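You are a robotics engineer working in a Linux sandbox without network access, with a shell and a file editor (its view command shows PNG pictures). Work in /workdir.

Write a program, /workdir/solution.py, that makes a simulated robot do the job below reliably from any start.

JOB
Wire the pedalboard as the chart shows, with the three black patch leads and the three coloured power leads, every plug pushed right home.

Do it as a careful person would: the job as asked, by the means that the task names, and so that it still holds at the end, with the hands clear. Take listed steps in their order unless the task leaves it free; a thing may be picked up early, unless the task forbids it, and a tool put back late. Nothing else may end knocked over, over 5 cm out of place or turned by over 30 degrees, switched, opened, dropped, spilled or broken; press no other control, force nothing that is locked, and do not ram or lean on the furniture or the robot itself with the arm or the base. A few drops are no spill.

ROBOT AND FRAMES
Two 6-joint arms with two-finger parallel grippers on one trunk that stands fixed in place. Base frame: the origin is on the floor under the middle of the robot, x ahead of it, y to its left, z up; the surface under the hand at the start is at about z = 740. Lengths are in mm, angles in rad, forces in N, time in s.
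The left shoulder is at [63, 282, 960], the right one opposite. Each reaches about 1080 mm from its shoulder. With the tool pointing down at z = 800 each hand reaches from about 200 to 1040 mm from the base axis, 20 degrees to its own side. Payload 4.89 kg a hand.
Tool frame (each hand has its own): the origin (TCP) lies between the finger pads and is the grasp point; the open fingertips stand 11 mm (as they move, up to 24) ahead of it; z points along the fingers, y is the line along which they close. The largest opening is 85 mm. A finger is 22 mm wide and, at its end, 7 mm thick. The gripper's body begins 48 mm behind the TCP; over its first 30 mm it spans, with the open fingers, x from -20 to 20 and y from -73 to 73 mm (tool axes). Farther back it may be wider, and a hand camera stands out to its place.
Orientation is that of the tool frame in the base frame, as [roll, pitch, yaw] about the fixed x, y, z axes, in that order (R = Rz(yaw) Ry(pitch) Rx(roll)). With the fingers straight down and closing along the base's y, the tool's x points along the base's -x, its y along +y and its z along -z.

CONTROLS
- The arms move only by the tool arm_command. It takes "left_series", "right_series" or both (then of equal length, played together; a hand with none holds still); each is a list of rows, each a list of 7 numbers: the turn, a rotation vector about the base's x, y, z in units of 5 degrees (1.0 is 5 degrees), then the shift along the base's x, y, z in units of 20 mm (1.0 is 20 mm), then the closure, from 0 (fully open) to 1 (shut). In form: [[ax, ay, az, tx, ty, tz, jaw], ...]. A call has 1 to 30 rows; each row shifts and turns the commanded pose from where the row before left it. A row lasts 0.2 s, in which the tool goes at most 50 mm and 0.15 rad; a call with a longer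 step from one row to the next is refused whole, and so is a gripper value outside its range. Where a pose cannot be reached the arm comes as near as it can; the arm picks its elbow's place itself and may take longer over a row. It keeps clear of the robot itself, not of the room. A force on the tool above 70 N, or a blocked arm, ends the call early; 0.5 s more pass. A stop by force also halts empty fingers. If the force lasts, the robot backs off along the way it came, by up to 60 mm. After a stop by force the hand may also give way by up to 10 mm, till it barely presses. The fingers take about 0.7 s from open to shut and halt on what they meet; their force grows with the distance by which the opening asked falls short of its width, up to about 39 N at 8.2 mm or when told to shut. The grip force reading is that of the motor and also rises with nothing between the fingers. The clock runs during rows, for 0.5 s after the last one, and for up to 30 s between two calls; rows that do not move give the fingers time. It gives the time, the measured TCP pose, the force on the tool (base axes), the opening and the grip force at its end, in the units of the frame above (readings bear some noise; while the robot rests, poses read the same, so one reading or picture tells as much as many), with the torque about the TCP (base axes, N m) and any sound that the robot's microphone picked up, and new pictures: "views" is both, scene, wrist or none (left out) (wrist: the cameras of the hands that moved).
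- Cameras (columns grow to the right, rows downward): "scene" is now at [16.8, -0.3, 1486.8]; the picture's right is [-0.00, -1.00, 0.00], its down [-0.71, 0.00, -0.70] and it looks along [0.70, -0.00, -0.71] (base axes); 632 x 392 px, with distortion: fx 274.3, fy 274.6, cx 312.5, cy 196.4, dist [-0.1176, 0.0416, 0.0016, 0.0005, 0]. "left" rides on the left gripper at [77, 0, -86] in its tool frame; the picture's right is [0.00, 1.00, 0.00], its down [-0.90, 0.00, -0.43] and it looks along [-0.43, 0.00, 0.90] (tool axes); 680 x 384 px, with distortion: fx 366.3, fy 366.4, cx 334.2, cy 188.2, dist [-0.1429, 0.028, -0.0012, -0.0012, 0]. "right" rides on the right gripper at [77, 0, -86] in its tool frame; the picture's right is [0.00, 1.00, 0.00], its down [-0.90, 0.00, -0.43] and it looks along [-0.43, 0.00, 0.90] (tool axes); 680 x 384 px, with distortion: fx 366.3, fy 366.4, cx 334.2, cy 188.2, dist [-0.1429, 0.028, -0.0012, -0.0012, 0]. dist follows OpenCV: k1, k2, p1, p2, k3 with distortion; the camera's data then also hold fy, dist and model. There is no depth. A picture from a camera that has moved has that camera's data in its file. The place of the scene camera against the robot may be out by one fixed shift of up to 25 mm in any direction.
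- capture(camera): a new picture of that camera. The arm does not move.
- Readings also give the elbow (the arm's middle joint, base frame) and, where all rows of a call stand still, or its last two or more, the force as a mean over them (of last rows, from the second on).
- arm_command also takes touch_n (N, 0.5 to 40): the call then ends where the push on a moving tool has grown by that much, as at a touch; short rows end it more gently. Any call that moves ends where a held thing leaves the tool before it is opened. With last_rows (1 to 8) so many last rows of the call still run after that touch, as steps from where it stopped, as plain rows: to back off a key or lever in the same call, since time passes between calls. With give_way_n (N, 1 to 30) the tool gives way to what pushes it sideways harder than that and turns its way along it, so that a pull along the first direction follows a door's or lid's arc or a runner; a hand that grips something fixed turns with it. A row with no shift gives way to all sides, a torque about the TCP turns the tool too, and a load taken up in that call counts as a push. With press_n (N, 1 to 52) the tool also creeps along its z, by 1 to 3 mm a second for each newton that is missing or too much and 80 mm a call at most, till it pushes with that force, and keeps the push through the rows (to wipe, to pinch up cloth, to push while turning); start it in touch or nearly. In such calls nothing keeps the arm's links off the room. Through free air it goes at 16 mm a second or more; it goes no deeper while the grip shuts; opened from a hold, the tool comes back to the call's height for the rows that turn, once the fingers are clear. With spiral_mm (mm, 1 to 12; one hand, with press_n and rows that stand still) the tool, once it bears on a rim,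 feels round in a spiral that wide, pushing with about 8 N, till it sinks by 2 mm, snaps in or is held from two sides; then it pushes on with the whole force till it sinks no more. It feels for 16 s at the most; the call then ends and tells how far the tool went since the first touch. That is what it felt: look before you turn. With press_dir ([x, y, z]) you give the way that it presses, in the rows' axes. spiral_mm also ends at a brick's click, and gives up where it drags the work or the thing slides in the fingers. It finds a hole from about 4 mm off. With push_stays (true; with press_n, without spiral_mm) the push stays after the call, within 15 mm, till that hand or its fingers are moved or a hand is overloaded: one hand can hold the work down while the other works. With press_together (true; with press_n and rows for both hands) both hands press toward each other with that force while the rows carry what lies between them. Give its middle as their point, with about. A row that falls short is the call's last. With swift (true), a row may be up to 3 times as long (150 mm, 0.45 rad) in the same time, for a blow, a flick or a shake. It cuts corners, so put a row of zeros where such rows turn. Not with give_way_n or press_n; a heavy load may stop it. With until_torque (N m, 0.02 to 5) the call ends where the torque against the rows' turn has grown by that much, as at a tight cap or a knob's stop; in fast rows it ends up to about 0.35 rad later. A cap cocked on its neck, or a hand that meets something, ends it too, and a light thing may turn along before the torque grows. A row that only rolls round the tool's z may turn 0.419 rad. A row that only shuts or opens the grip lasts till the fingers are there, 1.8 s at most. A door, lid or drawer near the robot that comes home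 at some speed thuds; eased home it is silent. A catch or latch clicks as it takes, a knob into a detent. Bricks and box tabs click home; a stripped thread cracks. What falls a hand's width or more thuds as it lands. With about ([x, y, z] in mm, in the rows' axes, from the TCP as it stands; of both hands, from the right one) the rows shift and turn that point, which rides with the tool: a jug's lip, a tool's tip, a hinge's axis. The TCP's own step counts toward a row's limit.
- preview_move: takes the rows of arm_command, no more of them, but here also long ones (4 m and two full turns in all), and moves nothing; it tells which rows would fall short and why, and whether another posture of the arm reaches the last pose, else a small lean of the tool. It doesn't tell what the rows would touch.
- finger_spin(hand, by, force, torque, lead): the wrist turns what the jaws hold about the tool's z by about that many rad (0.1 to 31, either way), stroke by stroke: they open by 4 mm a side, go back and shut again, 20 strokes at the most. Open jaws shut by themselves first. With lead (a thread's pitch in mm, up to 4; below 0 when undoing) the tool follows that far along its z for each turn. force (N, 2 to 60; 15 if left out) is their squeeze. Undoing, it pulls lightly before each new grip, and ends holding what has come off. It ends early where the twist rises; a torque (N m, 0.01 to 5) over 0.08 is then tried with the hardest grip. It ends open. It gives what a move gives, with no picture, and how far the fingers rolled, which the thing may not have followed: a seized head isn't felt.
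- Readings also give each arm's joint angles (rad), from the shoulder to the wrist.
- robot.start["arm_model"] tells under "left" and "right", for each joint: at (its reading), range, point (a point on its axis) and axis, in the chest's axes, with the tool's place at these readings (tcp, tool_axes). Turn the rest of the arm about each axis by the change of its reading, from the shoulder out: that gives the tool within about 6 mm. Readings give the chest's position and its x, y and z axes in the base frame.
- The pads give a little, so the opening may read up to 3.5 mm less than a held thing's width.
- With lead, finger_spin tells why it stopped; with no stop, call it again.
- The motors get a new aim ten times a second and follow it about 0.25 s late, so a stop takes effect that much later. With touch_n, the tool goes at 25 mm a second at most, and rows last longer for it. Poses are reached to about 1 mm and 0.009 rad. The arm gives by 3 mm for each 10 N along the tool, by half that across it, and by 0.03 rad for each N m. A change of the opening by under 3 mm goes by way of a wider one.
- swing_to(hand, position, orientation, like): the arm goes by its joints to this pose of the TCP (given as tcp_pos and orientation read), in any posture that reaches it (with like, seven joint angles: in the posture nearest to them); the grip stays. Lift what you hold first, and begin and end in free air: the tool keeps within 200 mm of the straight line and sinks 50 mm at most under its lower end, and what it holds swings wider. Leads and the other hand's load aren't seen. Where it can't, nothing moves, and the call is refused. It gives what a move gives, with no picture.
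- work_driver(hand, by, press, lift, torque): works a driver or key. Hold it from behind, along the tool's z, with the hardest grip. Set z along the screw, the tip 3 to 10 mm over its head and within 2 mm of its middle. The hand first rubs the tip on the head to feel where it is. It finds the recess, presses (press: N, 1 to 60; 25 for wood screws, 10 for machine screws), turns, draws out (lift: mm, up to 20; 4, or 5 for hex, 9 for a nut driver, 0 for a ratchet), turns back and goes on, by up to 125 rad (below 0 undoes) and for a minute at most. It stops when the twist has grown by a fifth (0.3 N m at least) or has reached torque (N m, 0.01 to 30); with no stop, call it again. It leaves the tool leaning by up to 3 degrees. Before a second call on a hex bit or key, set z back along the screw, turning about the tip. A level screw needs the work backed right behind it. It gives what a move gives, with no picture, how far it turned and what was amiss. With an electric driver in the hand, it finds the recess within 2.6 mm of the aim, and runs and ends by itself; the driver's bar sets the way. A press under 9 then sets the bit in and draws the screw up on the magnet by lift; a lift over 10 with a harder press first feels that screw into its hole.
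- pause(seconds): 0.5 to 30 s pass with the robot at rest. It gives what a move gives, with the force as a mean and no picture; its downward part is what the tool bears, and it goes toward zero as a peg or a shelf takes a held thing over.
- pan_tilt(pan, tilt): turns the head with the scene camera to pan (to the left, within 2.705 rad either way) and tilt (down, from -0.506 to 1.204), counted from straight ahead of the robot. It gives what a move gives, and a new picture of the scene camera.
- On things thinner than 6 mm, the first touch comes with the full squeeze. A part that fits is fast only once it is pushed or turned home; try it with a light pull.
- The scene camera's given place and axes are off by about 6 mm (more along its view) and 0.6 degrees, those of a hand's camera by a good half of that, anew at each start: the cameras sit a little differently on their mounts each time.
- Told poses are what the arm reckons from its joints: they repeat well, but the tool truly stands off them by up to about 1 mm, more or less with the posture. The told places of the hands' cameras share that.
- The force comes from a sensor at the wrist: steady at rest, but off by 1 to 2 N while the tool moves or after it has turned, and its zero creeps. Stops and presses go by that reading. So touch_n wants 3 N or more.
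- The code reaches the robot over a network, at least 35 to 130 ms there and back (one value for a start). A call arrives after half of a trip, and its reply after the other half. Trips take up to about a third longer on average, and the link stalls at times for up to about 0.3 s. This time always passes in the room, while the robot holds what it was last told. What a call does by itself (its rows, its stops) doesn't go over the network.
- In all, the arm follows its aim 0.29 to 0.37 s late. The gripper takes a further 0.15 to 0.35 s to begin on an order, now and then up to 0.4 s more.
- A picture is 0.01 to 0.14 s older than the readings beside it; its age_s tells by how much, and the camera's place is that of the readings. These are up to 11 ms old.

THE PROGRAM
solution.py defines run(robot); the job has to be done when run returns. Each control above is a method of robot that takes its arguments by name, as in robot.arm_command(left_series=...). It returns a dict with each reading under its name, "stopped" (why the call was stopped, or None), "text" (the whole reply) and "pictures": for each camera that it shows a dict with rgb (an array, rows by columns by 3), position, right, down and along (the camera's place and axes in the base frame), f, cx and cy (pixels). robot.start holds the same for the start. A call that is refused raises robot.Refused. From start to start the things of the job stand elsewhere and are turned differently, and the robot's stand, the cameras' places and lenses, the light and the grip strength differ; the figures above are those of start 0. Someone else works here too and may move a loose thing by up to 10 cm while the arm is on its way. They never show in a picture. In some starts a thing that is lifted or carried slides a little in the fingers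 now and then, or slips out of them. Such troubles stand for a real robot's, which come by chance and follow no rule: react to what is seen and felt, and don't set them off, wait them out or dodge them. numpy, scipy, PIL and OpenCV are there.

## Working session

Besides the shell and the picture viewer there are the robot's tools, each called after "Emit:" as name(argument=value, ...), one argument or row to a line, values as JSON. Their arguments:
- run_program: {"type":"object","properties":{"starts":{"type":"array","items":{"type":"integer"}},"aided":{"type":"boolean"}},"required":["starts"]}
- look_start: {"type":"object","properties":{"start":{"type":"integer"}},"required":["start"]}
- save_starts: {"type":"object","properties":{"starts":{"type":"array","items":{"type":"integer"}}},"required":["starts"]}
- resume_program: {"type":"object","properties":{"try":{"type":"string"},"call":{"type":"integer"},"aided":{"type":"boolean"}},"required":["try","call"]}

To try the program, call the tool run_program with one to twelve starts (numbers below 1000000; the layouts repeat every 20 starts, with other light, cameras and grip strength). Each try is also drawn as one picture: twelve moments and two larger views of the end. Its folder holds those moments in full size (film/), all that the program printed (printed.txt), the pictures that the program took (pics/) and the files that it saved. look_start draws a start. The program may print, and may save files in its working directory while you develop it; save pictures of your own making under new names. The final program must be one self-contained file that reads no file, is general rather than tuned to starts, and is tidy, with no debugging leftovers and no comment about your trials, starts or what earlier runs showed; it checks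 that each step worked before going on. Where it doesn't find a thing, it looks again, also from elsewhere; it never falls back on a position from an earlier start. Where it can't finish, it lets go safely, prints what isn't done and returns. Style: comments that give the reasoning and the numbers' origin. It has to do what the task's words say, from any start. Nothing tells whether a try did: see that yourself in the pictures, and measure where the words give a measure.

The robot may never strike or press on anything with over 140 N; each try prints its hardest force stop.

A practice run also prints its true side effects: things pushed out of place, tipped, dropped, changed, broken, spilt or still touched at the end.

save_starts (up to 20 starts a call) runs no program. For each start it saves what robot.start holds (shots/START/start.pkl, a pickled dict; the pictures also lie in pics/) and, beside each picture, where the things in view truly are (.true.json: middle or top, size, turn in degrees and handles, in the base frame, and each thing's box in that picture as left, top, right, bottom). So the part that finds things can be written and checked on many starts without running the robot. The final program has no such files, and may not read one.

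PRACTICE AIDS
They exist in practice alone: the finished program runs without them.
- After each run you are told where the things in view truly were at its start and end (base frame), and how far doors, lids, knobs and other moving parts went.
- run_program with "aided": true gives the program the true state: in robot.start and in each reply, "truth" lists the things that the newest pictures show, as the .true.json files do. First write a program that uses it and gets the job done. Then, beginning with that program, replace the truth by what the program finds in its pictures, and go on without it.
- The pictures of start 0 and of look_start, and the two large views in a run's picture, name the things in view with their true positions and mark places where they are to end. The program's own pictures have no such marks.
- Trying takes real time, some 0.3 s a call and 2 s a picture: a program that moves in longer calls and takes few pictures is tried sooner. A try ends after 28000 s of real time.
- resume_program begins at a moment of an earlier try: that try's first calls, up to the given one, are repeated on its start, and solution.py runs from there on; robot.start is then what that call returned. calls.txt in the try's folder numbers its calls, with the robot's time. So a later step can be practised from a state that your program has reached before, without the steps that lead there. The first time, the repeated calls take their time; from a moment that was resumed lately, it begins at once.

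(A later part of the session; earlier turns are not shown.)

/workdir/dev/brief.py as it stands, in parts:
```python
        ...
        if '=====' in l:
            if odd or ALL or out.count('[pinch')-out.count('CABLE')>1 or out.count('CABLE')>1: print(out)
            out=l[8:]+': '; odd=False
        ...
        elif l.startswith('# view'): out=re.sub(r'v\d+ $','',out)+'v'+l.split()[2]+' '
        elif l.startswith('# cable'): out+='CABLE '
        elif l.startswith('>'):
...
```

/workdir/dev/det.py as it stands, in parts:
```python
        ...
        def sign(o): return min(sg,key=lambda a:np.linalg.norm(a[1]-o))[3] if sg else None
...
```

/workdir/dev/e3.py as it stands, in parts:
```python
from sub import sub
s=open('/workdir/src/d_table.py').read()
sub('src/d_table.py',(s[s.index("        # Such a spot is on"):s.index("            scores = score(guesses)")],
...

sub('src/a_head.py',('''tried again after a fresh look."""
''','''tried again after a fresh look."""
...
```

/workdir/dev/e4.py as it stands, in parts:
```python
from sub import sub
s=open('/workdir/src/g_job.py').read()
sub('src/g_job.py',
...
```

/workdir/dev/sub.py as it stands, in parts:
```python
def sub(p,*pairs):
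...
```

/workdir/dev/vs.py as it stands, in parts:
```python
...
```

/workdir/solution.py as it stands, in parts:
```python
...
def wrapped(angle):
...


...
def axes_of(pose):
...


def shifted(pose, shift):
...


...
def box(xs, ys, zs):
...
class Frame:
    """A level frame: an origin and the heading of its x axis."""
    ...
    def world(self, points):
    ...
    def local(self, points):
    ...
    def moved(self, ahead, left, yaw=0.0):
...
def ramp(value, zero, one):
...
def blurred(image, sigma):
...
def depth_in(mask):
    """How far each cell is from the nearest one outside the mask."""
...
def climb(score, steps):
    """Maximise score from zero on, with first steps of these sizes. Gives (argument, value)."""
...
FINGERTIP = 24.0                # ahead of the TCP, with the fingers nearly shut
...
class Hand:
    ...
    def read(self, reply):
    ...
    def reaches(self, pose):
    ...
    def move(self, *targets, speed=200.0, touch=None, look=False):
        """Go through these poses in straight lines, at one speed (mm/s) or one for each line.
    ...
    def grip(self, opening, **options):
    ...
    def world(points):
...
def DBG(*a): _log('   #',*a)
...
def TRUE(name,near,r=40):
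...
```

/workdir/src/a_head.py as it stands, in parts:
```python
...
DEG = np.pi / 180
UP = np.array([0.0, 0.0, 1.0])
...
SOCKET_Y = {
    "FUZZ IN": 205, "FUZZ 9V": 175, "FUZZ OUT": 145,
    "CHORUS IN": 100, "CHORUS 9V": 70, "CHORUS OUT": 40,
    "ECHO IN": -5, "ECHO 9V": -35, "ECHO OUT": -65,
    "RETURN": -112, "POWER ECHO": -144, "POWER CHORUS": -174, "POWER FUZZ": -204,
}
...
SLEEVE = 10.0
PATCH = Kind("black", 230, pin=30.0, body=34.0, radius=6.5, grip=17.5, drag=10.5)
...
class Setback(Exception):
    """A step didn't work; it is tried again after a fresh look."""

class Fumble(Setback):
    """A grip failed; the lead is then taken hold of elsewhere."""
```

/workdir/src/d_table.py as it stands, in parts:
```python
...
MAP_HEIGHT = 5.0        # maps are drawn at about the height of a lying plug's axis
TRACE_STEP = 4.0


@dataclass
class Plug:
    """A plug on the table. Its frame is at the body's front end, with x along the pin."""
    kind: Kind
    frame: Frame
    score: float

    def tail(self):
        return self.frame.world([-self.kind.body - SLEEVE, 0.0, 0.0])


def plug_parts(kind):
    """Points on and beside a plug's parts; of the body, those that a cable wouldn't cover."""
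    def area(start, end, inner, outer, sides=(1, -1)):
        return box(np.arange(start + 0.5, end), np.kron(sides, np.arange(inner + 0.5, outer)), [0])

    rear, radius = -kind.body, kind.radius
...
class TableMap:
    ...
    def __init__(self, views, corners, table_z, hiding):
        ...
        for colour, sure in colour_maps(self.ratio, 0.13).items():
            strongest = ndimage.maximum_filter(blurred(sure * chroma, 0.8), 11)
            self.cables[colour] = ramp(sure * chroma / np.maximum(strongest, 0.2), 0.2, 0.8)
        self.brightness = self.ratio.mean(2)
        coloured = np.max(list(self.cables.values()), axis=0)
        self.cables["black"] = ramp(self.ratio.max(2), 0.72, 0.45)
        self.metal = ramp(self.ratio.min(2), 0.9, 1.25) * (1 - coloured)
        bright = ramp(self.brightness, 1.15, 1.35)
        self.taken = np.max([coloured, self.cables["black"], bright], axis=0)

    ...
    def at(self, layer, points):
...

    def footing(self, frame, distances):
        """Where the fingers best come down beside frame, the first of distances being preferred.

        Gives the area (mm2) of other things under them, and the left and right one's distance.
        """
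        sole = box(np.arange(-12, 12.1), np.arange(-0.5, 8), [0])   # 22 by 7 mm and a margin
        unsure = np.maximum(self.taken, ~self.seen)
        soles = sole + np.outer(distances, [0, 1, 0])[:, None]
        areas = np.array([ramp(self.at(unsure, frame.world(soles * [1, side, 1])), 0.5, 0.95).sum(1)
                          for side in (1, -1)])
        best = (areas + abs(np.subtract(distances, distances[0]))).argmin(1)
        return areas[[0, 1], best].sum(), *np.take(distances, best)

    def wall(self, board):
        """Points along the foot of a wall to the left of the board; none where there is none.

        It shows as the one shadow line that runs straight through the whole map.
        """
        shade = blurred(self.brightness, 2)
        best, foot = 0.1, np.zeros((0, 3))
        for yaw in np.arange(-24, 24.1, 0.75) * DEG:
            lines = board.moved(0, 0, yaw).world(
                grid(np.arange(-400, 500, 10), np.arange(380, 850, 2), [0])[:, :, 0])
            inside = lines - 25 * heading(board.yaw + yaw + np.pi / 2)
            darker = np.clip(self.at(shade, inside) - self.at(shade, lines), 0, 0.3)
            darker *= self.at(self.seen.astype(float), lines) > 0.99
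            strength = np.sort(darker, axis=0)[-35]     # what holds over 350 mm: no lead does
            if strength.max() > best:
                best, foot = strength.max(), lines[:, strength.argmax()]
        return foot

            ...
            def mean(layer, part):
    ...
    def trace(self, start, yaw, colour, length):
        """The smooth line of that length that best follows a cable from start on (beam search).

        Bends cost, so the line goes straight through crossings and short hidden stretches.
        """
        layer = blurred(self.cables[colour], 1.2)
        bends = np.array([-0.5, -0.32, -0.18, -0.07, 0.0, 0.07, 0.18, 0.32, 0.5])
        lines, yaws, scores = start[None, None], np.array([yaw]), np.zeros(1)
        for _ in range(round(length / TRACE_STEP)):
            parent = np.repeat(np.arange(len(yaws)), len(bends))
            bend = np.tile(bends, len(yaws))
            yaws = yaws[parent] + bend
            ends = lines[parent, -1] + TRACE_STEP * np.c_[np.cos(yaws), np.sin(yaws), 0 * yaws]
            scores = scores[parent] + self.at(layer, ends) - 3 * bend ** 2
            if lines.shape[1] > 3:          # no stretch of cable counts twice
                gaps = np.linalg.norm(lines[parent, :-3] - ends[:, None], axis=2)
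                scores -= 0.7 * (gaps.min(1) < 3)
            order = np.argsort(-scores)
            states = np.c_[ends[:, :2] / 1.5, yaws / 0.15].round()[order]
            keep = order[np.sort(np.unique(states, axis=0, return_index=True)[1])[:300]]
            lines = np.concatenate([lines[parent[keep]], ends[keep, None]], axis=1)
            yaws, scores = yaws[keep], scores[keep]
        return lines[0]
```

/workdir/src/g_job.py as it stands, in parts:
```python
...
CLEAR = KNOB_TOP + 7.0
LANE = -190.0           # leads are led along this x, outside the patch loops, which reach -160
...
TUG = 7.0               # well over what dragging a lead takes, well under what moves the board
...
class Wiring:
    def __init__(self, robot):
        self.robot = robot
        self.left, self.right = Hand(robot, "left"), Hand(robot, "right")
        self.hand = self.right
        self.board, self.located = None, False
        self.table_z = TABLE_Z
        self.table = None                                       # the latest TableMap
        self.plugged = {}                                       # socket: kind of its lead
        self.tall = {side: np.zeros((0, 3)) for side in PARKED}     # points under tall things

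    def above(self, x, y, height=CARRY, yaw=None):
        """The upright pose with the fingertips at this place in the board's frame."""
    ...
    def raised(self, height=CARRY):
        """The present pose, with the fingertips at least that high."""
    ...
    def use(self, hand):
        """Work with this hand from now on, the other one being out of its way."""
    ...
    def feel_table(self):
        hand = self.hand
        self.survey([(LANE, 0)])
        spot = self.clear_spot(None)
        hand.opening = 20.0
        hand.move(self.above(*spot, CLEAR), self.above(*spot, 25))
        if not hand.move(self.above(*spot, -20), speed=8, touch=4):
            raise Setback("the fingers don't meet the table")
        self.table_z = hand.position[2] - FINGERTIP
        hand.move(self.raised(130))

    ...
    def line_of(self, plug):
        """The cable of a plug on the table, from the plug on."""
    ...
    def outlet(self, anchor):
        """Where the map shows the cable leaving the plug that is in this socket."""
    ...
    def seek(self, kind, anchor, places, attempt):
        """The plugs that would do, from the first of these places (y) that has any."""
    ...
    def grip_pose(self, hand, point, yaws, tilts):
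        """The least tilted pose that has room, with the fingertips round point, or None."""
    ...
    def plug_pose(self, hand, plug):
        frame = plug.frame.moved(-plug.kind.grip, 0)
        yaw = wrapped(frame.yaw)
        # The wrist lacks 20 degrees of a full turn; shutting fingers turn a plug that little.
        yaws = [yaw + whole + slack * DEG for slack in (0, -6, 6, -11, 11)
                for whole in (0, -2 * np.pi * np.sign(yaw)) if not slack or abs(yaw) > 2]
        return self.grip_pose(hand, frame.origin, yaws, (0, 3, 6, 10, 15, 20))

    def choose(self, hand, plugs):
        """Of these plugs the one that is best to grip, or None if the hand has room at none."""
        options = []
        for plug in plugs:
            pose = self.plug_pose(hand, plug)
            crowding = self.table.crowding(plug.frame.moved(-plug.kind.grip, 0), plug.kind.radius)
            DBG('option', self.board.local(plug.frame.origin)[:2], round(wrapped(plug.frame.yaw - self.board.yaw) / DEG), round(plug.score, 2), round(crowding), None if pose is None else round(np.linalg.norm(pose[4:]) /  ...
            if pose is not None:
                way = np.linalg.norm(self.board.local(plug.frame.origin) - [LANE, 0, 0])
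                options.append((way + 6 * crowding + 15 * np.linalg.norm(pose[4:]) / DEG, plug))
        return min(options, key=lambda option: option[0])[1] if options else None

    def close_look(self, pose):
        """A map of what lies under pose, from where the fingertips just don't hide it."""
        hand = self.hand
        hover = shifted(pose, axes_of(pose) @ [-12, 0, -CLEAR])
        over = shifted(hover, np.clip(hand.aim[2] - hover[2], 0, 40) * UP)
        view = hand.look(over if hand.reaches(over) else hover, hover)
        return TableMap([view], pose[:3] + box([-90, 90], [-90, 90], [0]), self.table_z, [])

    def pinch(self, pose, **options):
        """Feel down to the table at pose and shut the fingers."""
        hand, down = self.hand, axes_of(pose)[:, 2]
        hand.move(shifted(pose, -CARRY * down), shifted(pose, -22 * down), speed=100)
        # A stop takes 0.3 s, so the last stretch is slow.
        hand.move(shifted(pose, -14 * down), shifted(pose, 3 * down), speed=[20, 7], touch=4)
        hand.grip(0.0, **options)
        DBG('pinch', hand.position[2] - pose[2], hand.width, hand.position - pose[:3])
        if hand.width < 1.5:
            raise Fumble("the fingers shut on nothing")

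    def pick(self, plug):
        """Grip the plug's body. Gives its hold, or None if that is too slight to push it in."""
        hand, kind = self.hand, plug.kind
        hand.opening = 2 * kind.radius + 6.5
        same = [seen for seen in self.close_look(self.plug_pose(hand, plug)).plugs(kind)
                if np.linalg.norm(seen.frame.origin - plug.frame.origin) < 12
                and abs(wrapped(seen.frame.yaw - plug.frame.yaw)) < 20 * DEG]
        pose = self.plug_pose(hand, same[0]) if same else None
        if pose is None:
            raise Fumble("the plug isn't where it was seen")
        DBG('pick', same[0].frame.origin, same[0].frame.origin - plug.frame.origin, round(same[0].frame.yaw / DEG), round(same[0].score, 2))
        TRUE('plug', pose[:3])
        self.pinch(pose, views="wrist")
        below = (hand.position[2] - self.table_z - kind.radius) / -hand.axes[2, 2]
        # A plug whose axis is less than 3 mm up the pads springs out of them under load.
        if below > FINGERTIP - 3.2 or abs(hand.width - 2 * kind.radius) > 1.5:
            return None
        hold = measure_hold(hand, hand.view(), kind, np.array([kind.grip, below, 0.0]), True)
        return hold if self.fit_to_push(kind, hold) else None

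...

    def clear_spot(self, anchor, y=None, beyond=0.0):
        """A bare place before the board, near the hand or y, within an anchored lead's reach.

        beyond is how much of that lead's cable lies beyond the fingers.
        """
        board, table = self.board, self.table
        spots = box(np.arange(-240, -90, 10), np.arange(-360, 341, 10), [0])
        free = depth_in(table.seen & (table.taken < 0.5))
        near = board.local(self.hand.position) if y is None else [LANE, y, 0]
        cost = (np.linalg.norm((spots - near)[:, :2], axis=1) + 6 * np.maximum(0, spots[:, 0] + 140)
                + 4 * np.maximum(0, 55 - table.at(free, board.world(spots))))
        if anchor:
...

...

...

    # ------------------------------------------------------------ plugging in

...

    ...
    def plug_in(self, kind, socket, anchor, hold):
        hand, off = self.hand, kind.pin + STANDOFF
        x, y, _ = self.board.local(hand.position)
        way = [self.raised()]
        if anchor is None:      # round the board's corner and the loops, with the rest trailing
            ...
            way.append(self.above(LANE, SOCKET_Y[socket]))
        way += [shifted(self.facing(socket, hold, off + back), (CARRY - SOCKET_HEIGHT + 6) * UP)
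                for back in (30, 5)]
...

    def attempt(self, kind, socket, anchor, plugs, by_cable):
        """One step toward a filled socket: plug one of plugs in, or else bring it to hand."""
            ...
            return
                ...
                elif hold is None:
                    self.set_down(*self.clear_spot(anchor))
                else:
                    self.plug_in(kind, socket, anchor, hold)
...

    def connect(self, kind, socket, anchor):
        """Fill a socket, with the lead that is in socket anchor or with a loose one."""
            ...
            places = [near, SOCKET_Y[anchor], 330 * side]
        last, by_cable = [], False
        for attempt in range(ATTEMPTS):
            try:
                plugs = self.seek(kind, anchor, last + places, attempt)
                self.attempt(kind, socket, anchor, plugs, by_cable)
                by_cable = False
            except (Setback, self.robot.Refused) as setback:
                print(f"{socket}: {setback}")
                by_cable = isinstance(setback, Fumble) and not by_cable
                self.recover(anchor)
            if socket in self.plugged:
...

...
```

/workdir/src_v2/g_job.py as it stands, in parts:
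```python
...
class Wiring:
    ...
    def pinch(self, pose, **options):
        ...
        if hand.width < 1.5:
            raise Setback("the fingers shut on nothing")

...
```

View /workdir/v/a.png

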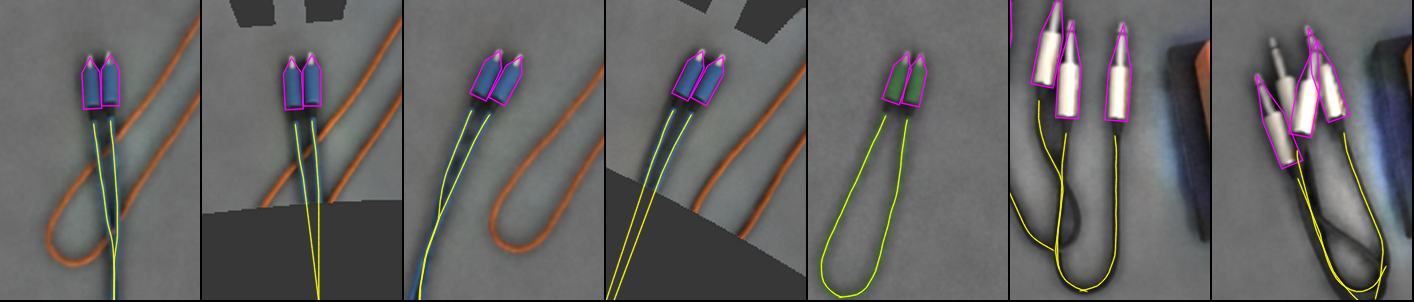

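```bash
cd /workdir/dev && cat > e5.py <<'E'
from sub import sub
sub('src/a_head.py',('''

class Fumble(Setback):
    """A grip failed; the lead is then taken hold of elsewhere."""
''',''))
s=open('/workdir/src/d_table.py').read()
sub('src/d_table.py',
('''@dataclass
class Plug:''','''@dataclass
class Site:
    """A place to grip a lead. Its frame is under the fingers' middle, with x along the lead."""
    frame: Frame
    distances: tuple            # from the lead's axis to each open finger, the best one first
    beyond: float = 0.0         # the length of cable between it and the nearer plug


@dataclass
class Plug:'''),
('''        return self.frame.world([-self.kind.body - SLEEVE, 0.0, 0.0])
''','''        return self.frame.world([-self.kind.body - SLEEVE, 0.0, 0.0])

    def by_body(self):
        return Site(self.frame.moved(-self.kind.grip, 0), (self.kind.radius + 3.25,))

    def by_pin(self):
        return Site(self.frame.moved(12 + self.kind.pin / 10, 0), (4.0,))
'''),
(s[s.index('    def footing('):s.index('    def wall(')],
'''    def footing(self, site):
        """The area (mm2) of other things under the fingers, and each one's best distance there."""
        sole = box(np.arange(-12, 12.1), np.arange(-0.5, 8), [0])   # 22 by 7 mm and a margin
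        soles = sole + np.outer(site.distances, [0, 1, 0])[:, None]
        areas = np.array([ramp(self.at(self.taken, site.frame.world(soles * [1, side, 1])),
                               0.5, 0.95).sum(1) for side in (1, -1)])
        best = (areas + np.arange(len(soles))).argmin(1)
        return areas[[0, 1], best].sum(), np.take(site.distances, best)

'''),
('''        self.taken = np.max([coloured, self.cables["black"], bright], axis=0)''','''        self.taken = np.max([coloured, self.cables["black"], bright, ~self.seen], axis=0)'''),
('''        return lines[0]
''','''        return lines[0]

    def cable_sites(self, line, colour):
        """The straight and plainly seen stretches in the first half of a cable's line."""
        for index in range(3, len(line) // 2):
            frame = Frame(line[index], np.arctan2(*(line[index + 2] - line[index - 2])[1::-1]))
            if self.at(self.cables[colour], frame.world(STRETCH)).mean() > 0.6:
                yield Site(frame, (7.0, 5.5, 4.0, 3.0), index * TRACE_STEP)

    def cable_again(self, site, colour):
        """A site on a cable, taken from another map, as this one shows it."""
        layer, frame = blurred(self.cables[colour], 2), site.frame
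        change, score = climb(lambda x: self.at(layer, frame.moved(0, *x).world(STRETCH)).mean(),
                              [2, 8 * DEG])
        DBG('cable', site.beyond, frame.origin, change, round(score, 2))
        if score < 0.35 or abs(change[0]) > 10:
            raise Setback("the cable isn't where it was seen")
        return Site(frame.moved(0, *change), site.distances, site.beyond)

    def plug_again(self, plug):
        """A plug from another map as this one shows it."""
        for seen in self.plugs(plug.kind):
            x, y, _ = plug.frame.local(seen.frame.origin)
            if abs(x) < 12 and abs(y) < 7 and np.cos(seen.frame.yaw - plug.frame.yaw) > 0.94:
                DBG('pick', seen.frame.origin, np.array([x, y]), round(seen.frame.yaw / DEG), round(seen.score, 2))
                TRUE('plug', seen.frame.origin)
                return seen
        raise Setback("the plug isn't where it was seen")
'''),
('''TRACE_STEP = 4.0
''','''TRACE_STEP = 4.0
STRETCH = box(np.arange(-10, 10.1), [0], [0])       # as much of a cable as the fingers hold
'''),
)
s=open('/workdir/src/g_job.py').read()
def between(a,b): return s[s.index(a):s.index(b)]
sub('src/g_job.py',
('''        self.plugged = {}   ''','''        self.tried = []                                         # where this lead was reached for
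        self.plugged = {}   '''),
('''        spot = self.clear_spot(None)
''','''        spot = self.clear_spot(self.board.world([LANE, 0, 0]))
'''),
('''        frame = plug.frame.moved(-plug.kind.grip, 0)
        yaw = wrapped''','''        frame = plug.by_body().frame
        yaw = wrapped'''),
(between('    def choose(','    def close_look('),
'''    def crowding(self, site):
        """What is in the fingers' way: a cable counts up to 100, a plug 200, a failed grip 130."""
        failed = sum(np.linalg.norm(site.frame.origin - point) < 12 for point in self.tried)
        return self.table.footing(site)[0] + 130 * failed

    def choose(self, hand, plugs):
        """Of these plugs the one that is best to grip, or None if the hand has room at none."""
        options = []
        for plug in plugs:
            pose, crowding = self.plug_pose(hand, plug), self.crowding(plug.by_body())
            DBG('option', self.board.local(plug.frame.origin)[:2], round(wrapped(plug.frame.yaw - self.board.yaw) / DEG), round(plug.score, 2), round(crowding), None if pose is None else round(np.linalg.norm(pose[4:]) / DEG))
            if pose is not None and crowding < 130:
                way = np.linalg.norm(self.board.local(plug.frame.origin) - [LANE, 0, 0])
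                tilt, doubt = np.linalg.norm(pose[4:]) / DEG, max(0, 0.9 - plug.score)
                options.append((way + 6 * crowding + 15 * tilt + 3000 * doubt, plug))
        return min(options, key=lambda option: option[0])[1] if options else None

'''),
('raise Fumble("the fingers shut','raise Setback("the fingers shut'),
(between('        hand.opening = 2 * kind.radius + 6.5','        self.pinch(pose, views'),
'''        self.tried.append(plug.by_body().frame.origin)
        hand.opening = 2 * plug.by_body().distances[0]
        pose = self.plug_pose(hand, self.close_look(self.plug_pose(hand, plug)).plug_again(plug))
'''),
('''        hand, down = self.hand, axes_of(pose)[:, 2]
''','''        if pose is None:
            raise Setback("seen from near, the hand has no room there")
        hand, down = self.hand, axes_of(pose)[:, 2]
'''),
(between('    def clear_spot(','    # ------------------------------------------------------------ plugging in'),
'''    def way_out(self, anchor):
        """Poses that lift what is held and, from beside the board, bring it round the corner."""
        x, y, _ = self.board.local(self.hand.position)
        # A loose lead is taken wide, so that the rest of it follows clear of the board too.
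        corner = (-70, y) if anchor else (LANE, np.sign(y) * 330)
        beside = abs(y) > 200 and x > corner[0] + (0 if anchor else 60)
        return [self.raised()] + [self.above(*corner, yaw=self.hand.aim[3])] * int(beside)

    def clear_spot(self, near, anchor=None, beyond=0.0):
        """A bare place before the board, near that point and within an anchored lead's reach."""
        board, table = self.board, self.table
        spots = box(np.arange(-240, -90, 10), np.arange(-360, 341, 10), [0])
        cost = (np.linalg.norm((spots - board.local(near))[:, :2], axis=1)
                + 4 * np.maximum(0, 55 - table.at(depth_in(table.taken < 0.5), board.world(spots)))
                + 6 * np.maximum(0, spots[:, 0] + 140))
        if anchor:
            kind = self.plugged[anchor]
            span = np.linalg.norm(spots - [-kind.body - SLEEVE, SOCKET_Y[anchor], 0], axis=1)
            # The bends at both ends use up some 50 mm, and a taut cable would drag the board.
            cost += 100 * np.maximum(0, span - 0.9 * (kind.cable - beyond) + 30)
        return spots[cost.argmin(), :2]

    def set_down(self, anchor, near=None, beyond=0.0, yaw=None):
        """Carry what is held to a clear spot, or till it meets resistance, and lay it down."""
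        hand, way = self.hand, self.way_out(anchor)
        spot = self.clear_spot(way[-1][:3] if near is None else near, anchor, beyond)
        hand.move(way[0], speed=60)
        tugged = hand.move(*way[1:], self.above(*spot, yaw=yaw), speed=25, touch=TUG)
        self.located &= not tugged      # a tug may have moved the board
        height = hand.aim[2] - FINGERTIP - self.table_z
        hand.move(*(shifted(hand.aim, (rest - height) * UP) for rest in (15, 1.5)),
                  speed=[25, 10], touch=4)
        if not tugged:
            hand.grip(hand.width + 25)  # so wide that a sleeve can't stay wedged between the pads
        self.let_go()

    def let_go(self):
        if self.hand.opening == 0:
            self.hand.grip(max(self.hand.width + 5, 15))
        self.hand.move(self.raised(CLEAR), speed=100)

    def draw_out(self, kind, anchor, plugs, lines):
        """Draw a plug that can't be gripped onto bare table, by its pin or its cable's line."""
        hand = self.hand

        def pose_at(frame):
            yaw = wrapped(2 * frame.yaw) / 2
            return self.grip_pose(hand, frame.origin, (yaw, yaw - np.pi * np.sign(yaw)), (0, 4, 8))

        options = [(plug.by_pin(), plug) for plug in plugs] + [
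            (site, None) for line in lines for site in self.table.cable_sites(line, kind.colour)]
        options.sort(key=lambda option: self.crowding(option[0]) + option[0].beyond / 2)
        for site, plug in options:
            if pose_at(site.frame) is not None:
                break
        else:
            raise Setback(f"no part of the {kind.colour} lead is within reach")
        DBG('draw', 'PIN' if plug else 'CABLE', site.beyond, round(self.crowding(site)))
        self.tried.append(site.frame.origin)
        hand.opening = 20.0
        near = self.close_look(pose_at(site.frame))
        site = near.plug_again(plug).by_pin() if plug else near.cable_again(site, kind.colour)
        left, right = near.footing(site)[1]
        hand.opening = left + right
        self.pinch(pose_at(site.frame.moved(0, (left - right) / 2)))
        self.set_down(anchor, beyond=site.beyond, yaw=hand.aim[3])

'''),
(between('        x, y, _ = self.board.local(hand.position)\n        way = [self.raised()]','        way += [shifted(self.facing'),
'''        way = self.way_out(anchor)
        if anchor is None:      # outside the loops, with the rest of the lead trailing
            way.append(self.above(LANE, SOCKET_Y[socket]))
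'''),
(between('    def attempt(','    def connect('),
'''    def attempt(self, kind, socket, anchor, plugs):
        """One step toward a filled socket: plug one of plugs in, or else bring it to hand."""
        if not plugs and not anchor:
            raise Setback(f"no loose {kind.colour} plug is in sight")
        if not plugs:           # it is hidden, but its cable leads to it
            line = self.table.trace(self.outlet(anchor), self.board.yaw + np.pi, kind.colour,
                                    kind.cable)
            self.draw_out(kind, anchor, [], [line[::-1]])
            return
        # A long lead would drag a plug from beside the board against it, so none is left there.
        far = [plug for plug in plugs
               if kind is not PATCH and self.board.local(plug.frame.origin)[0] > 70]
        plugs = far or plugs
        over_socket = self.above(-kind.grip, SOCKET_Y[socket], CLEAR)
        hands = [self.hand, self.left if self.hand is self.right else self.right]
        for hand in sorted(hands, key=lambda hand: not hand.reaches(over_socket)):
            plug = self.choose(hand, plugs)
            if plug is not None:
                self.use(hand)
                hold = self.pick(plug)
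                if len(far) > 1:
                    self.set_down(anchor)
                elif not hand.reaches(over_socket):
                    self.set_down(anchor, self.board.world([LANE, 0, 0]))   # for the other hand
                elif hold is None:
                    self.set_down(anchor)
                else:
                    self.plug_in(kind, socket, anchor, hold)
                return
        self.draw_out(kind, anchor, plugs, [self.line_of(plug) for plug in plugs])

'''),
('''        last, by_cable = [], False
''','''        last, self.tried = [], []
'''),
('''                plugs = self.seek(kind, anchor, last + places, attempt)
                self.attempt(kind, socket, anchor, plugs, by_cable)
                by_cable = False
''','''                self.attempt(kind, socket, anchor, self.seek(kind, anchor, last + places, attempt))
'''),
('''                by_cable = isinstance(setback, Fumble) and not by_cable
''',''),
('''                self.set_down(*self.clear_spot(anchor))
        with''','''                self.set_down(anchor)
        with'''),
)
sub('dev/brief.py',("elif l.startswith('# cable'): out+='CABLE '","elif l.startswith('# draw'): out+=l[7:]+' '; odd=True"),
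("out.count('[pinch')-out.count('CABLE')>1 or out.count('CABLE')>1","out.count('[pinch')>(2 if '9V' in out else 1)"))
E
python3 e5.py; cd ..; dev/mk.sh; python3 -m pyflakes solution.py 2>&1 | head -5
```

```text
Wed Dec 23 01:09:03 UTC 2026
python3.13: No module named pyflakes
```

Emit:
run_program(
  starts=[21,22,30,31,34,35],
  aided=true,
)

```text
start 21: the program ran to its end; ended at 738 s after 308 calls; force stops 0; side effects: none; picture: runs/015_start21/film.png
truly, at the start (base frame, mm): black patch lead middle [737.0, 331.0, 744.0]; patch plug middle [829.0, 352.0, 746.0], turned -91.0 degrees; patch plug middle [829.0, 318.0, 746.0], turned -91.0 degrees; black patch lead middle [627.0, 398.0, 744.0]; patch plug middle [721.0, 392.0, 746.0], turned -104.0 degrees; patch plug middle [713.0, 359.0, 746.0], turned -104.0 degrees; black patch lead middle [567.0, 495.0, 744.0]; patch plug middle [660.0, 481.0, 746.0], turned -109.0 degrees; patch plug middle [649.0, 449.0, 746.0], turned -108.0 degrees; green power lead middle [625.0, -300.0, 744.0]; green power plug middle [709.0, -270.0, 745.0], turned -83.0 degrees; green power plug middle [715.0, -305.0, 745.0], turned -82.0 degrees; blue power lead middle [715.0, -275.0, 742.0]; blue power plug middle [836.0, -270.0, 745.0], turned -96.0 degrees; blue power plug middle [828.0, -303.0, 745.0], turned -95.0 degrees; orange power lead middle [782.0, -397.0, 742.0]
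truly, at the end (base frame, mm): black patch lead middle [570.0, 133.0, 774.0]; patch plug middle [662.0, 162.0, 783.0], turned -90.0 degrees; patch plug middle [662.0, 117.0, 783.0], turned -90.0 degrees; black patch lead middle [576.0, -69.0, 767.0]; patch plug middle [661.0, -95.0, 783.0], turned -91.0 degrees; patch plug middle [661.0, -48.0, 783.0], turned -90.0 degrees; black patch lead middle [569.0, 33.0, 775.0]; patch plug middle [661.0, 57.0, 783.0], turned -90.0 degrees; patch plug middle [661.0, 12.0, 783.0], turned -90.0 degrees; green power lead middle [579.0, -70.0, 761.0]; green power plug middle [656.0, -127.0, 783.0], turned 90.0 degrees; green power plug middle [656.0, -18.0, 783.0], turned -90.0 degrees; blue power lead middle [573.0, -27.0, 759.0]; blue power plug middle [655.0, -157.0, 783.0], turned 90.0 degrees; blue power plug middle [656.0, 87.0, 783.0], turned -90.0 degrees; orange power lead middle [557.0, 3.0, 773.0]
ECHO 9V: stopped in row 27 (right hand): the held thing left the tool; the commanded pose is now the measured one
All twelve plugs are home.

start 22: the program ran to its end; ended at 659 s after 289 calls; force stops 0; side effects: none; picture: runs/015_start22/film.png
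truly, at the start (base frame, mm): black patch lead middle [675.0, 247.0, 744.0]; patch plug middle [763.0, 279.0, 746.0], turned -80.0 degrees; patch plug middle [769.0, 245.0, 746.0], turned -80.0 degrees; black patch lead middle [633.0, 330.0, 744.0]; patch plug middle [725.0, 347.0, 746.0], turned -90.0 degrees; patch plug middle [725.0, 313.0, 746.0], turned -90.0 degrees; black patch lead middle [720.0, 415.0, 744.0]; patch plug middle [813.0, 430.0, 746.0], turned -92.0 degrees; patch plug middle [812.0, 396.0, 746.0], turned -91.0 degrees; green power lead middle [619.0, -291.0, 743.0]; green power plug middle [707.0, -310.0, 745.0], turned -113.0 degrees; green power plug middle [693.0, -342.0, 745.0], turned -113.0 degrees; blue power lead middle [720.0, -369.0, 742.0]; blue power plug middle [838.0, -341.0, 745.0], turned -91.0 degrees; blue power plug middle [837.0, -375.0, 745.0], turned -91.0 degrees; orange power lead middle [622.0, -468.0, 742.0]
truly, at the end (base frame, mm): black patch lead middle [572.0, -89.0, 772.0]; patch plug middle [654.0, -128.0, 783.0], turned -99.0 degrees; patch plug middle [661.0, -82.0, 783.0], turned -98.0 degrees; black patch lead middle [589.0, 16.0, 771.0]; patch plug middle [671.0, -22.0, 783.0], turned -99.0 degrees; patch plug middle [678.0, 22.0, 783.0], turned -98.0 degrees; black patch lead middle [600.0, 116.0, 772.0]; patch plug middle [694.0, 126.0, 783.0], turned -99.0 degrees; patch plug middle [687.0, 81.0, 783.0], turned -99.0 degrees; green power lead middle [571.0, -92.0, 766.0]; green power plug middle [661.0, -51.0, 783.0], turned -99.0 degrees; green power plug middle [644.0, -159.0, 783.0], turned -99.0 degrees; blue power lead middle [585.0, -73.0, 766.0]; blue power plug middle [639.0, -189.0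, 783.0], turned -98.0 degrees; blue power plug middle [677.0, 52.0, 783.0], turned -99.0 degrees; orange power lead middle [563.0, -12.0, 778.0]
All twelve plugs are home.

start 30: the program ran to its end; ended at 645 s after 276 calls; force stops 0; side effects: none; picture: runs/015_start30/film.png
truly, at the start (base frame, mm): black patch lead middle [611.0, 257.0, 744.0]; patch plug middle [703.0, 278.0, 746.0], turned -88.0 degrees; patch plug middle [705.0, 244.0, 746.0], turned -88.0 degrees; black patch lead middle [651.0, 329.0, 744.0]; patch plug middle [742.0, 351.0, 746.0], turned -87.0 degrees; patch plug middle [744.0, 317.0, 746.0], turned -87.0 degrees; black patch lead middle [682.0, 437.0, 744.0]; patch plug middle [776.0, 437.0, 746.0], turned -101.0 degrees; patch plug middle [770.0, 403.0, 746.0], turned -100.0 degrees; green power lead middle [505.0, -351.0, 743.0]; green power plug middle [589.0, -320.0, 745.0], turned -81.0 degrees; green power plug middle [594.0, -353.0, 745.0], turned -81.0 degrees; blue power lead middle [649.0, -390.0, 742.0]; blue power plug middle [756.0, -337.0, 745.0], turned -71.0 degrees; blue power plug middle [767.0, -369.0, 745.0], turned -71.0 degrees; orange power lead middle [603.0, -541.0, 742.0]
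truly, at the end (base frame, mm): black patch lead middle [508.0, -133.0, 773.0]; patch plug middle [597.0, -152.0, 783.0], turned -85.0 degrees; patch plug middle [593.0, -105.0, 783.0], turned -85.0 degrees; black patch lead middle [494.0, -33.0, 775.0]; patch plug middle [584.0, -1.0, 783.0], turned -85.0 degrees; patch plug middle [588.0, -46.0, 783.0], turned -85.0 degrees; black patch lead middle [486.0, 72.0, 772.0]; patch plug middle [575.0, 104.0, 783.0], turned -85.0 degrees; patch plug middle [579.0, 59.0, 783.0], turned -85.0 degrees; green power lead middle [509.0, -137.0, 764.0]; green power plug middle [585.0, -76.0, 783.0], turned -85.0 degrees; green power plug middle [595.0, -185.0, 783.0], turned -85.0 degrees; blue power lead middle [490.0, -101.0, 762.0]; blue power plug middle [576.0, 29.0, 783.0], turned -85.0 degrees; blue power plug middle [597.0, -214.0, 783.0], turned -85.0 degrees; orange power lead middle [480.0, -63.0, 773.0]
All twelve plugs are home.

start 31: the program ran to its end; ended at 589 s after 260 calls; force stops 0; side effects: none; picture: runs/015_start31/film.png
truly, at the start (base frame, mm): black patch lead middle [580.0, 275.0, 744.0]; patch plug middle [663.0, 319.0, 746.0], turned -73.0 degrees; patch plug middle [673.0, 286.0, 746.0], turned -73.0 degrees; black patch lead middle [760.0, 462.0, 744.0]; patch plug middle [846.0, 424.0, 746.0], turned -124.0 degrees; patch plug middle [827.0, 396.0, 746.0], turned -124.0 degrees; black patch lead middle [535.0, 424.0, 744.0]; patch plug middle [609.0, 482.0, 746.0], turned -62.0 degrees; patch plug middle [625.0, 452.0, 746.0], turned -62.0 degrees; green power lead middle [557.0, -238.0, 743.0]; green power plug middle [646.0, -233.0, 745.0], turned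 -97.0 degrees; green power plug middle [642.0, -266.0, 745.0], turned -97.0 degrees; blue power lead middle [728.0, -330.0, 742.0]; blue power plug middle [843.0, -299.0, 745.0], turned -83.0 degrees; blue power plug middle [847.0, -333.0, 745.0], turned -83.0 degrees; orange power lead middle [633.0, -370.0, 742.0]
truly, at the end (base frame, mm): black patch lead middle [602.0, -78.0, 772.0]; patch plug middle [689.0, -103.0, 783.0], turned -90.0 degrees; patch plug middle [688.0, -56.0, 783.0], turned -89.0 degrees; black patch lead middle [595.0, 129.0, 772.0]; patch plug middle [686.0, 154.0, 783.0], turned -90.0 degrees; patch plug middle [687.0, 109.0, 783.0], turned -89.0 degrees; black patch lead middle [595.0, 24.0, 775.0]; patch plug middle [687.0, 49.0, 783.0], turned -89.0 degrees; patch plug middle [688.0, 4.0, 783.0], turned -89.0 degrees; green power lead middle [601.0, -81.0, 765.0]; green power plug middle [683.0, -26.0, 783.0], turned -89.0 degrees; green power plug middle [684.0, -135.0, 783.0], turned -90.0 degrees; blue power lead middle [600.0, -41.0, 771.0]; blue power plug middle [684.0, -165.0, 783.0], turned -89.0 degrees; blue power plug middle [682.0, 79.0, 783.0], turned 91.0 degrees; orange power lead middle [576.0, -6.0, 764.0]
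All twelve plugs are home.

start 34: the program ran to its end; ended at 730 s after 308 calls; force stops 0; side effects: none; picture: runs/015_start34/film.png
truly, at the start (base frame, mm): black patch lead middle [757.0, 258.0, 744.0]; patch plug middle [850.0, 270.0, 746.0], turned -93.0 degrees; patch plug middle [848.0, 236.0, 746.0], turned -93.0 degrees; black patch lead middle [850.0, 381.0, 744.0]; patch plug middle [944.0, 377.0, 746.0], turned -115.0 degrees; patch plug middle [930.0, 346.0, 746.0], turned -115.0 degrees; black patch lead middle [716.0, 378.0, 744.0]; patch plug middle [794.0, 431.0, 746.0], turned -66.0 degrees; patch plug middle [807.0, 400.0, 746.0], turned -66.0 degrees; green power lead middle [704.0, -318.0, 743.0]; green power plug middle [793.0, -307.0, 745.0], turned -94.0 degrees; green power plug middle [791.0, -341.0, 745.0], turned -94.0 degrees; blue power lead middle [900.0, -372.0, 742.0]; blue power plug middle [1019.0, -365.0, 745.0], turned -95.0 degrees; blue power plug middle [1016.0, -399.0, 745.0], turned -95.0 degrees; orange power lead middle [861.0, -543.0, 742.0]
truly, at the end (base frame, mm): black patch lead middle [671.0, 57.0, 771.0]; patch plug middle [761.0, 50.0, 783.0], turned -80.0 degrees; patch plug middle [753.0, 94.0, 783.0], turned -79.0 degrees; black patch lead middle [713.0, -169.0, 773.0]; patch plug middle [792.0, -112.0, 783.0], turned -79.0 degrees; patch plug middle [800.0, -158.0, 783.0], turned -79.0 degrees; black patch lead middle [687.0, -50.0, 772.0]; patch plug middle [772.0, -9.0, 783.0], turned -79.0 degrees; patch plug middle [780.0, -53.0, 783.0], turned -79.0 degrees; green power lead middle [708.0, -153.0, 778.0]; green power plug middle [801.0, -191.0, 783.0], turned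 -80.0 degrees; blue power lead middle [690.0, -121.0, 772.0]; blue power plug middle [761.0, 19.0, 783.0], turned -79.0 degrees; blue power plug middle [807.0, -220.0, 783.0], turned -80.0 degrees; orange power lead middle [677.0, -82.0, 779.0]; orange power plug middle [812.0, -250.0, 783.0], turned 100.0 degrees
All twelve plugs are home.

start 35: the program ran to its end; ended at 683 s after 295 calls; force stops 0; side effects: none; picture: runs/015_start35/film.png
truly, at the start (base frame, mm): black patch lead middle [664.0, 259.0, 744.0]; patch plug middle [758.0, 268.0, 746.0], turned -95.0 degrees; patch plug middle [755.0, 234.0, 746.0], turned -95.0 degrees; black patch lead middle [809.0, 361.0, 748.0]; patch plug middle [903.0, 369.0, 746.0], turned -97.0 degrees; patch plug middle [899.0, 335.0, 746.0], turned -97.0 degrees; black patch lead middle [702.0, 322.0, 744.0]; patch plug middle [791.0, 351.0, 746.0], turned -83.0 degrees; patch plug middle [796.0, 317.0, 746.0], turned -83.0 degrees; green power lead middle [698.0, -283.0, 743.0]; green power plug middle [782.0, -316.0, 745.0], turned -123.0 degrees; green power plug middle [763.0, -345.0, 745.0], turned -123.0 degrees; blue power lead middle [771.0, -433.0, 742.0]; blue power plug middle [872.0, -369.0, 745.0], turned -66.0 degrees; blue power plug middle [886.0, -400.0, 745.0], turned -66.0 degrees; orange power lead middle [818.0, -521.0, 742.0]
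truly, at the end (base frame, mm): black patch lead middle [632.0, -141.0, 770.0]; patch plug middle [720.0, -157.0, 783.0], turned -84.0 degrees; patch plug middle [715.0, -111.0, 783.0], turned -83.0 degrees; black patch lead middle [606.0, 68.0, 775.0]; patch plug middle [696.0, 53.0, 783.0], turned -84.0 degrees; patch plug middle [691.0, 98.0, 783.0], turned -83.0 degrees; black patch lead middle [615.0, -41.0, 771.0]; patch plug middle [703.0, -6.0, 783.0], turned -84.0 degrees; patch plug middle [708.0, -51.0, 783.0], turned -83.0 degrees; green power lead middle [636.0, -142.0, 774.0]; green power plug middle [719.0, -190.0, 783.0], turned -83.0 degrees; green power plug middle [706.0, -81.0, 783.0], turned -83.0 degrees; blue power lead middle [612.0, -111.0, 767.0]; blue power plug middle [694.0, 23.0, 783.0], turned -83.0 degrees; blue power plug middle [722.0, -219.0, 783.0], turned -84.0 degrees; orange power lead middle [605.0, -70.0, 783.0]
All twelve plugs are home.
```

```bash
cd /workdir; python3 dev/brief.py '015_*' | sed 's/ h\[[^]]*\] [-0-9.]*//g; s/hole \[[^]]*\] //g' | cut -c1-330; grep -B6 -A3 "left the tool" runs/015_start21/log.txt | cut -c1-200 | head -14
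```

```text
## 015_start21
ECHO 9V: v57 [pinch 3.7 w9.5] <thud> STOP#146 {stopped in row 27 (right hand): the held thing left the tool; the comm} v61 [pinch 0.6 w10.1] v62 v63 push(4 lack -0.1 F11.1) v64 gap-0.5 
POWER ECHO: v66 CABLE 12.0 0 v67 [pinch 1.9 w2.0] v70 [pinch 0.5 w10.1] v71 v72 push(4 lack 0.2 F13.2) v73 gap-1.7 
POWER CHORUS: v87 PIN 0.0 1 v88 [pinch 0.7 w5.6] v91 [pinch 0.2 w9.5] v92 v93 push(4 lack 0.3 F13.3) v94 gap0.39 
inspect: v114 0.6 0.6 0.5 0.5 0.6 0.8 0.5 0.7 0.6 0.6 0.9 1.1 {All twelve plugs are home.} 
> 308 t=737.9 r=1336 arm r n F 16.6 18.8 13.5 15.4 10.8 18.3 11.1 13.2 11.4 13.3 9.8 13.8
## 015_start22
inspect: v108 1.0 1.1 1.0 1.0 1.3 1.4 0.5 0.4 0.7 0.6 0.5 0.8 {All twelve plugs are home.} 
> 289 t=659.0 r=1227 arm r n F 16.8 17.4 15.8 16.8 20.0 20.9 11.0 10.1 9.5 12.3 11.9 9.7
## 015_start30
CHORUS 9V: v69 CABLE 12.0 0 v70 [pinch 0.0 w2.7] v74 [pinch 0.2 w9.9] v75 v76 push(4 lack -0.2 F13.0) v77 gap0.29 
inspect: v103 0.4 0.3 0.2 0.2 0.3 0.8 0.1 0.2 0.2 0.1 -0.1 0.4 {All twelve plugs are home.} 
> 276 t=644.7 r=1173 arm r n F 13.8 13.4 17.7 14.4 16.8 17.2 10.0 12.2 13.0 12.0 10.5 12.7
## 015_start31
CHORUS OUT: v30 [pinch 0.0 w12.8] v31 v32 hole None push(5 lack -1.0 F14.5) v33 gap-0.7 
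inspect: v99 0.3 0.2 0.1 0.3 0.4 0.7 0.1 0.2 0.2 0.1 0.3 0.6 {All twelve plugs are home.} 
> 260 t=588.9 r=1066 arm r n F 16.1 14.7 15.3 14.5 16.0 14.0 11.7 12.7 14.0 12.0 11.8 9.3
## 015_start34
RETURN: v11 [pinch 0.1 w12.7] v12 v22 [pinch 0.4 w12.7] v23 v24 push(5 lack -0.7 F16.8) v25 gap-0.9 
CHORUS 9V: v73 CABLE 36.0 0 v74 [pinch 2.0 w2.1] v78 [pinch 0.4 w9.9] v79 v80 push(4 lack -0.2 F13.3) v81 gap0.19 
FUZZ 9V: v90 CABLE 12.0 0 v91 [pinch 1.9 w2.9] v94 CABLE 96.0 0 v95 [pinch 2.1 w1.6] v99 [pinch 0.5 w9.9] v100 v101 push(4 lack -0.7 F10.7) v102 gap0.19 
inspect: v110 0.2 0.2 0.2 0.2 0.5 0.7 0.1 0.2 0.1 0.2 0.3 0.5 {All twelve plugs are home.} 
> 308 t=730.3 r=1336 arm r n F 16.8 17.2 13.2 16.8 16.1 13.6 10.0 13.5 13.3 13.9 10.7 13.2
## 015_start35
POWER ECHO: v63 [pinch 0.3 w9.9] v64 <thud> v70 [pinch 0.5 w9.6] v71 v72 push(4 lack -0.3 F12.4) v73 gap-0.1 
inspect: v111 -0.1 -0.2 -0.4 -0.5 -0.1 -0.1 0.2 0.1 0.1 0.3 0.3 0.8 {All twelve plugs are home.} 
> 295 t=683.1 r=1260 arm r n F 13.2 15.5 16.2 13.3 14.1 16.2 11.7 12.4 13.6 14.6 11.7 10.3
   # true [([709.0, -270.0, 745.0], 7.0, 90), ([715.0, -305.0, 745.0], 8.0, 90)]
> 142 t=335.5 r=504 arm r n=4  p=[710.5, -305.3, 786.4] F=[0.0, -0.4, -0.6] w=16.8 g=0.0  
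> 143 t=338.8 r=510 arm r n=15 {'touch_n': 4.0} p=[710.9, -305.3, 767.6] F=[-0.1, -0.5, 1.6] w=16.8 g=0.0 stopped in row 13 (right hand): the force on the tool changed by as much as was asked; the 
> 144 t=340.4 r=517 arm r n=1  p=[710.8, -305.2, 767.8] F=[0.1, 0.2, 0.7] w=9.5 g=36.6  
   # pinch 3.699999999999932 9.5 [0.  0.  3.7]
> 145 t=342.2 r=523 arm r n=5  p=[710.9, -305.3, 823.9] F=[0.6, 0.1, -0.9] w=9.5 g=37.2  
> 146 t=348.1 r=544 arm r n=30 {'touch_n': 7.0} p=[588.9, -308.3, 824.0] F=[0.6, 0.3, 1.7] w=0.0 g=29.4 stopped in row 27 (right hand): the held thing left the tool; the commanded pose is now th {'hea
ECHO 9V: stopped in row 27 (right hand): the held thing left the tool; the commanded pose is now the measured one
> 147 t=349.4 r=547 arm r n=1  p=[588.9, -308.1, 824.1] F=[-0.2, 0.2, 1.3] w=14.8 g=0.1  
> 148 t=350.6 r=548 arm r n=2  p=[588.7, -308.0, 856.3] F=[-0.1, -0.5, 0.6] w=14.8 g=0.1  
> 149 t=352.4 r=552 arm r n=5  p=[553.3, -312.1, 999.9] F=[0.5, 0.4, 0.8] w=85.1 g=0.0  
```

View /workdir/runs/015_start34/film.png

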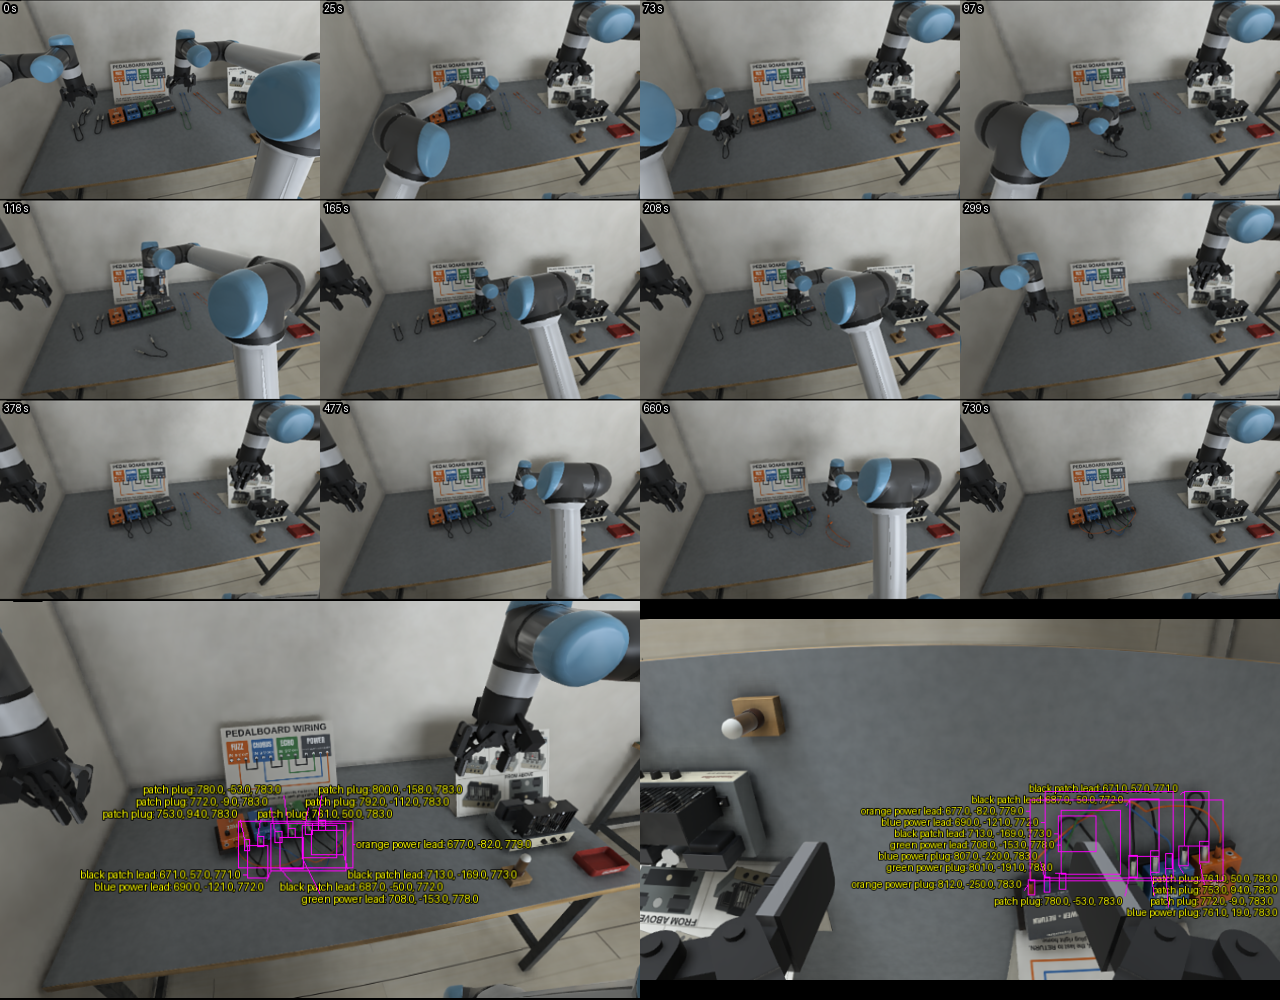

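```bash
cd /workdir && awk '/view 63/,/view 66/' runs/015_start35/log.txt | cut -c1-130,215-260 | head -24; python3 dev/vs.py 4 0.6 015_start35:62,63,64,66 015_start21:66,73,87,114
```

```text
   # view 63
   # pick [ 591.3 -181.8  745.1] [-0.  -0.2] -106 1.07
   # true [([595.0, -170.0, 745.0], 254.0, 90)]
> 164 t=376.0 r=634 arm r n=4  p=[595.1, -166.8, 786.7] F=[-1.2, -8.7, -3.0] w=16.4 g=0.1  
> 165 t=379.9 r=648 arm r n=15 {'touch_n': 4.0} p=[594.9, -167.1, 764.1] F=[0.3, -0.3, 0.1] w=16.4 g=0.0 stopped in row 15 (right 
> 166 t=381.2 r=656 arm r n=1  p=[594.6, -167.2, 764.4] F=[-0.5, -0.4, 0.3] w=9.9 g=34.5  
   # pinch 0.2999999999999545 9.9 [-0.9 -0.4  0.3]
   # view 64
   # edge 0.32
> 167 t=383.0 r=663 arm r n=5  p=[594.9, -166.9, 824.1] F=[0.1, -0.6, -1.5] w=9.9 g=34.9  
> 168 t=386.4 r=679 arm r n=16 {'touch_n': 7.0} p=[545.9, -173.9, 824.2] F=[1.0, 5.9, 3.5] w=9.9 g=34.8 stopped in row 14 (right h
> 169 t=390.6 r=699 arm r n=17 {'touch_n': 4.0} p=[546.2, -173.8, 765.6] F=[0.3, 0.0, -0.1] w=9.6 g=35.0  
> 170 t=392.0 r=704 arm r n=1  p=[546.2, -173.8, 765.5] F=[-0.4, -0.6, -0.3] w=15.6 g=0.5  
> 171 t=393.7 r=711 arm r n=5  p=[546.0, -173.6, 856.3] F=[-0.1, 0.1, -1.1] w=15.6 g=0.1  {'heard': 'thud'}
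> 172 t=396.9 r=716 arm r n=12  p=[450.0, -400.4, 1199.9] F=[0.7, 2.7, 0.3] w=15.6 g=0.1  
> 173 t=398.0 r=719 pan r n=0 {'pan': -0.141, 'tilt': 0.78} p=[450.0, -400.9, 1200.6] F=[0.4, 1.7, 0.7] w=15.6 g=0.1  
   # board [(1.14, array([700., -50., 740.])), (1.15, array([700., -50., 740.])), (1.15, array([700., -50., 740.])), (0.92, array(
> 174 t=401.8 r=726 arm r n=13  p=[619.5, 12.3, 1026.7] F=[1.5, 3.4, -1.0] w=20.3 g=0.1  
   # view 65
   # board [(1.19, array([715., -45., 740.])), (1.19, array([715., -45., 740.])), (1.16, array([707., -44., 740.]))]
> 175 t=404.3 r=731 arm r n=6  p=[636.1, 94.5, 860.9] F=[1.4, 4.3, -1.1] w=20.3 g=0.0  
   # view 66
```

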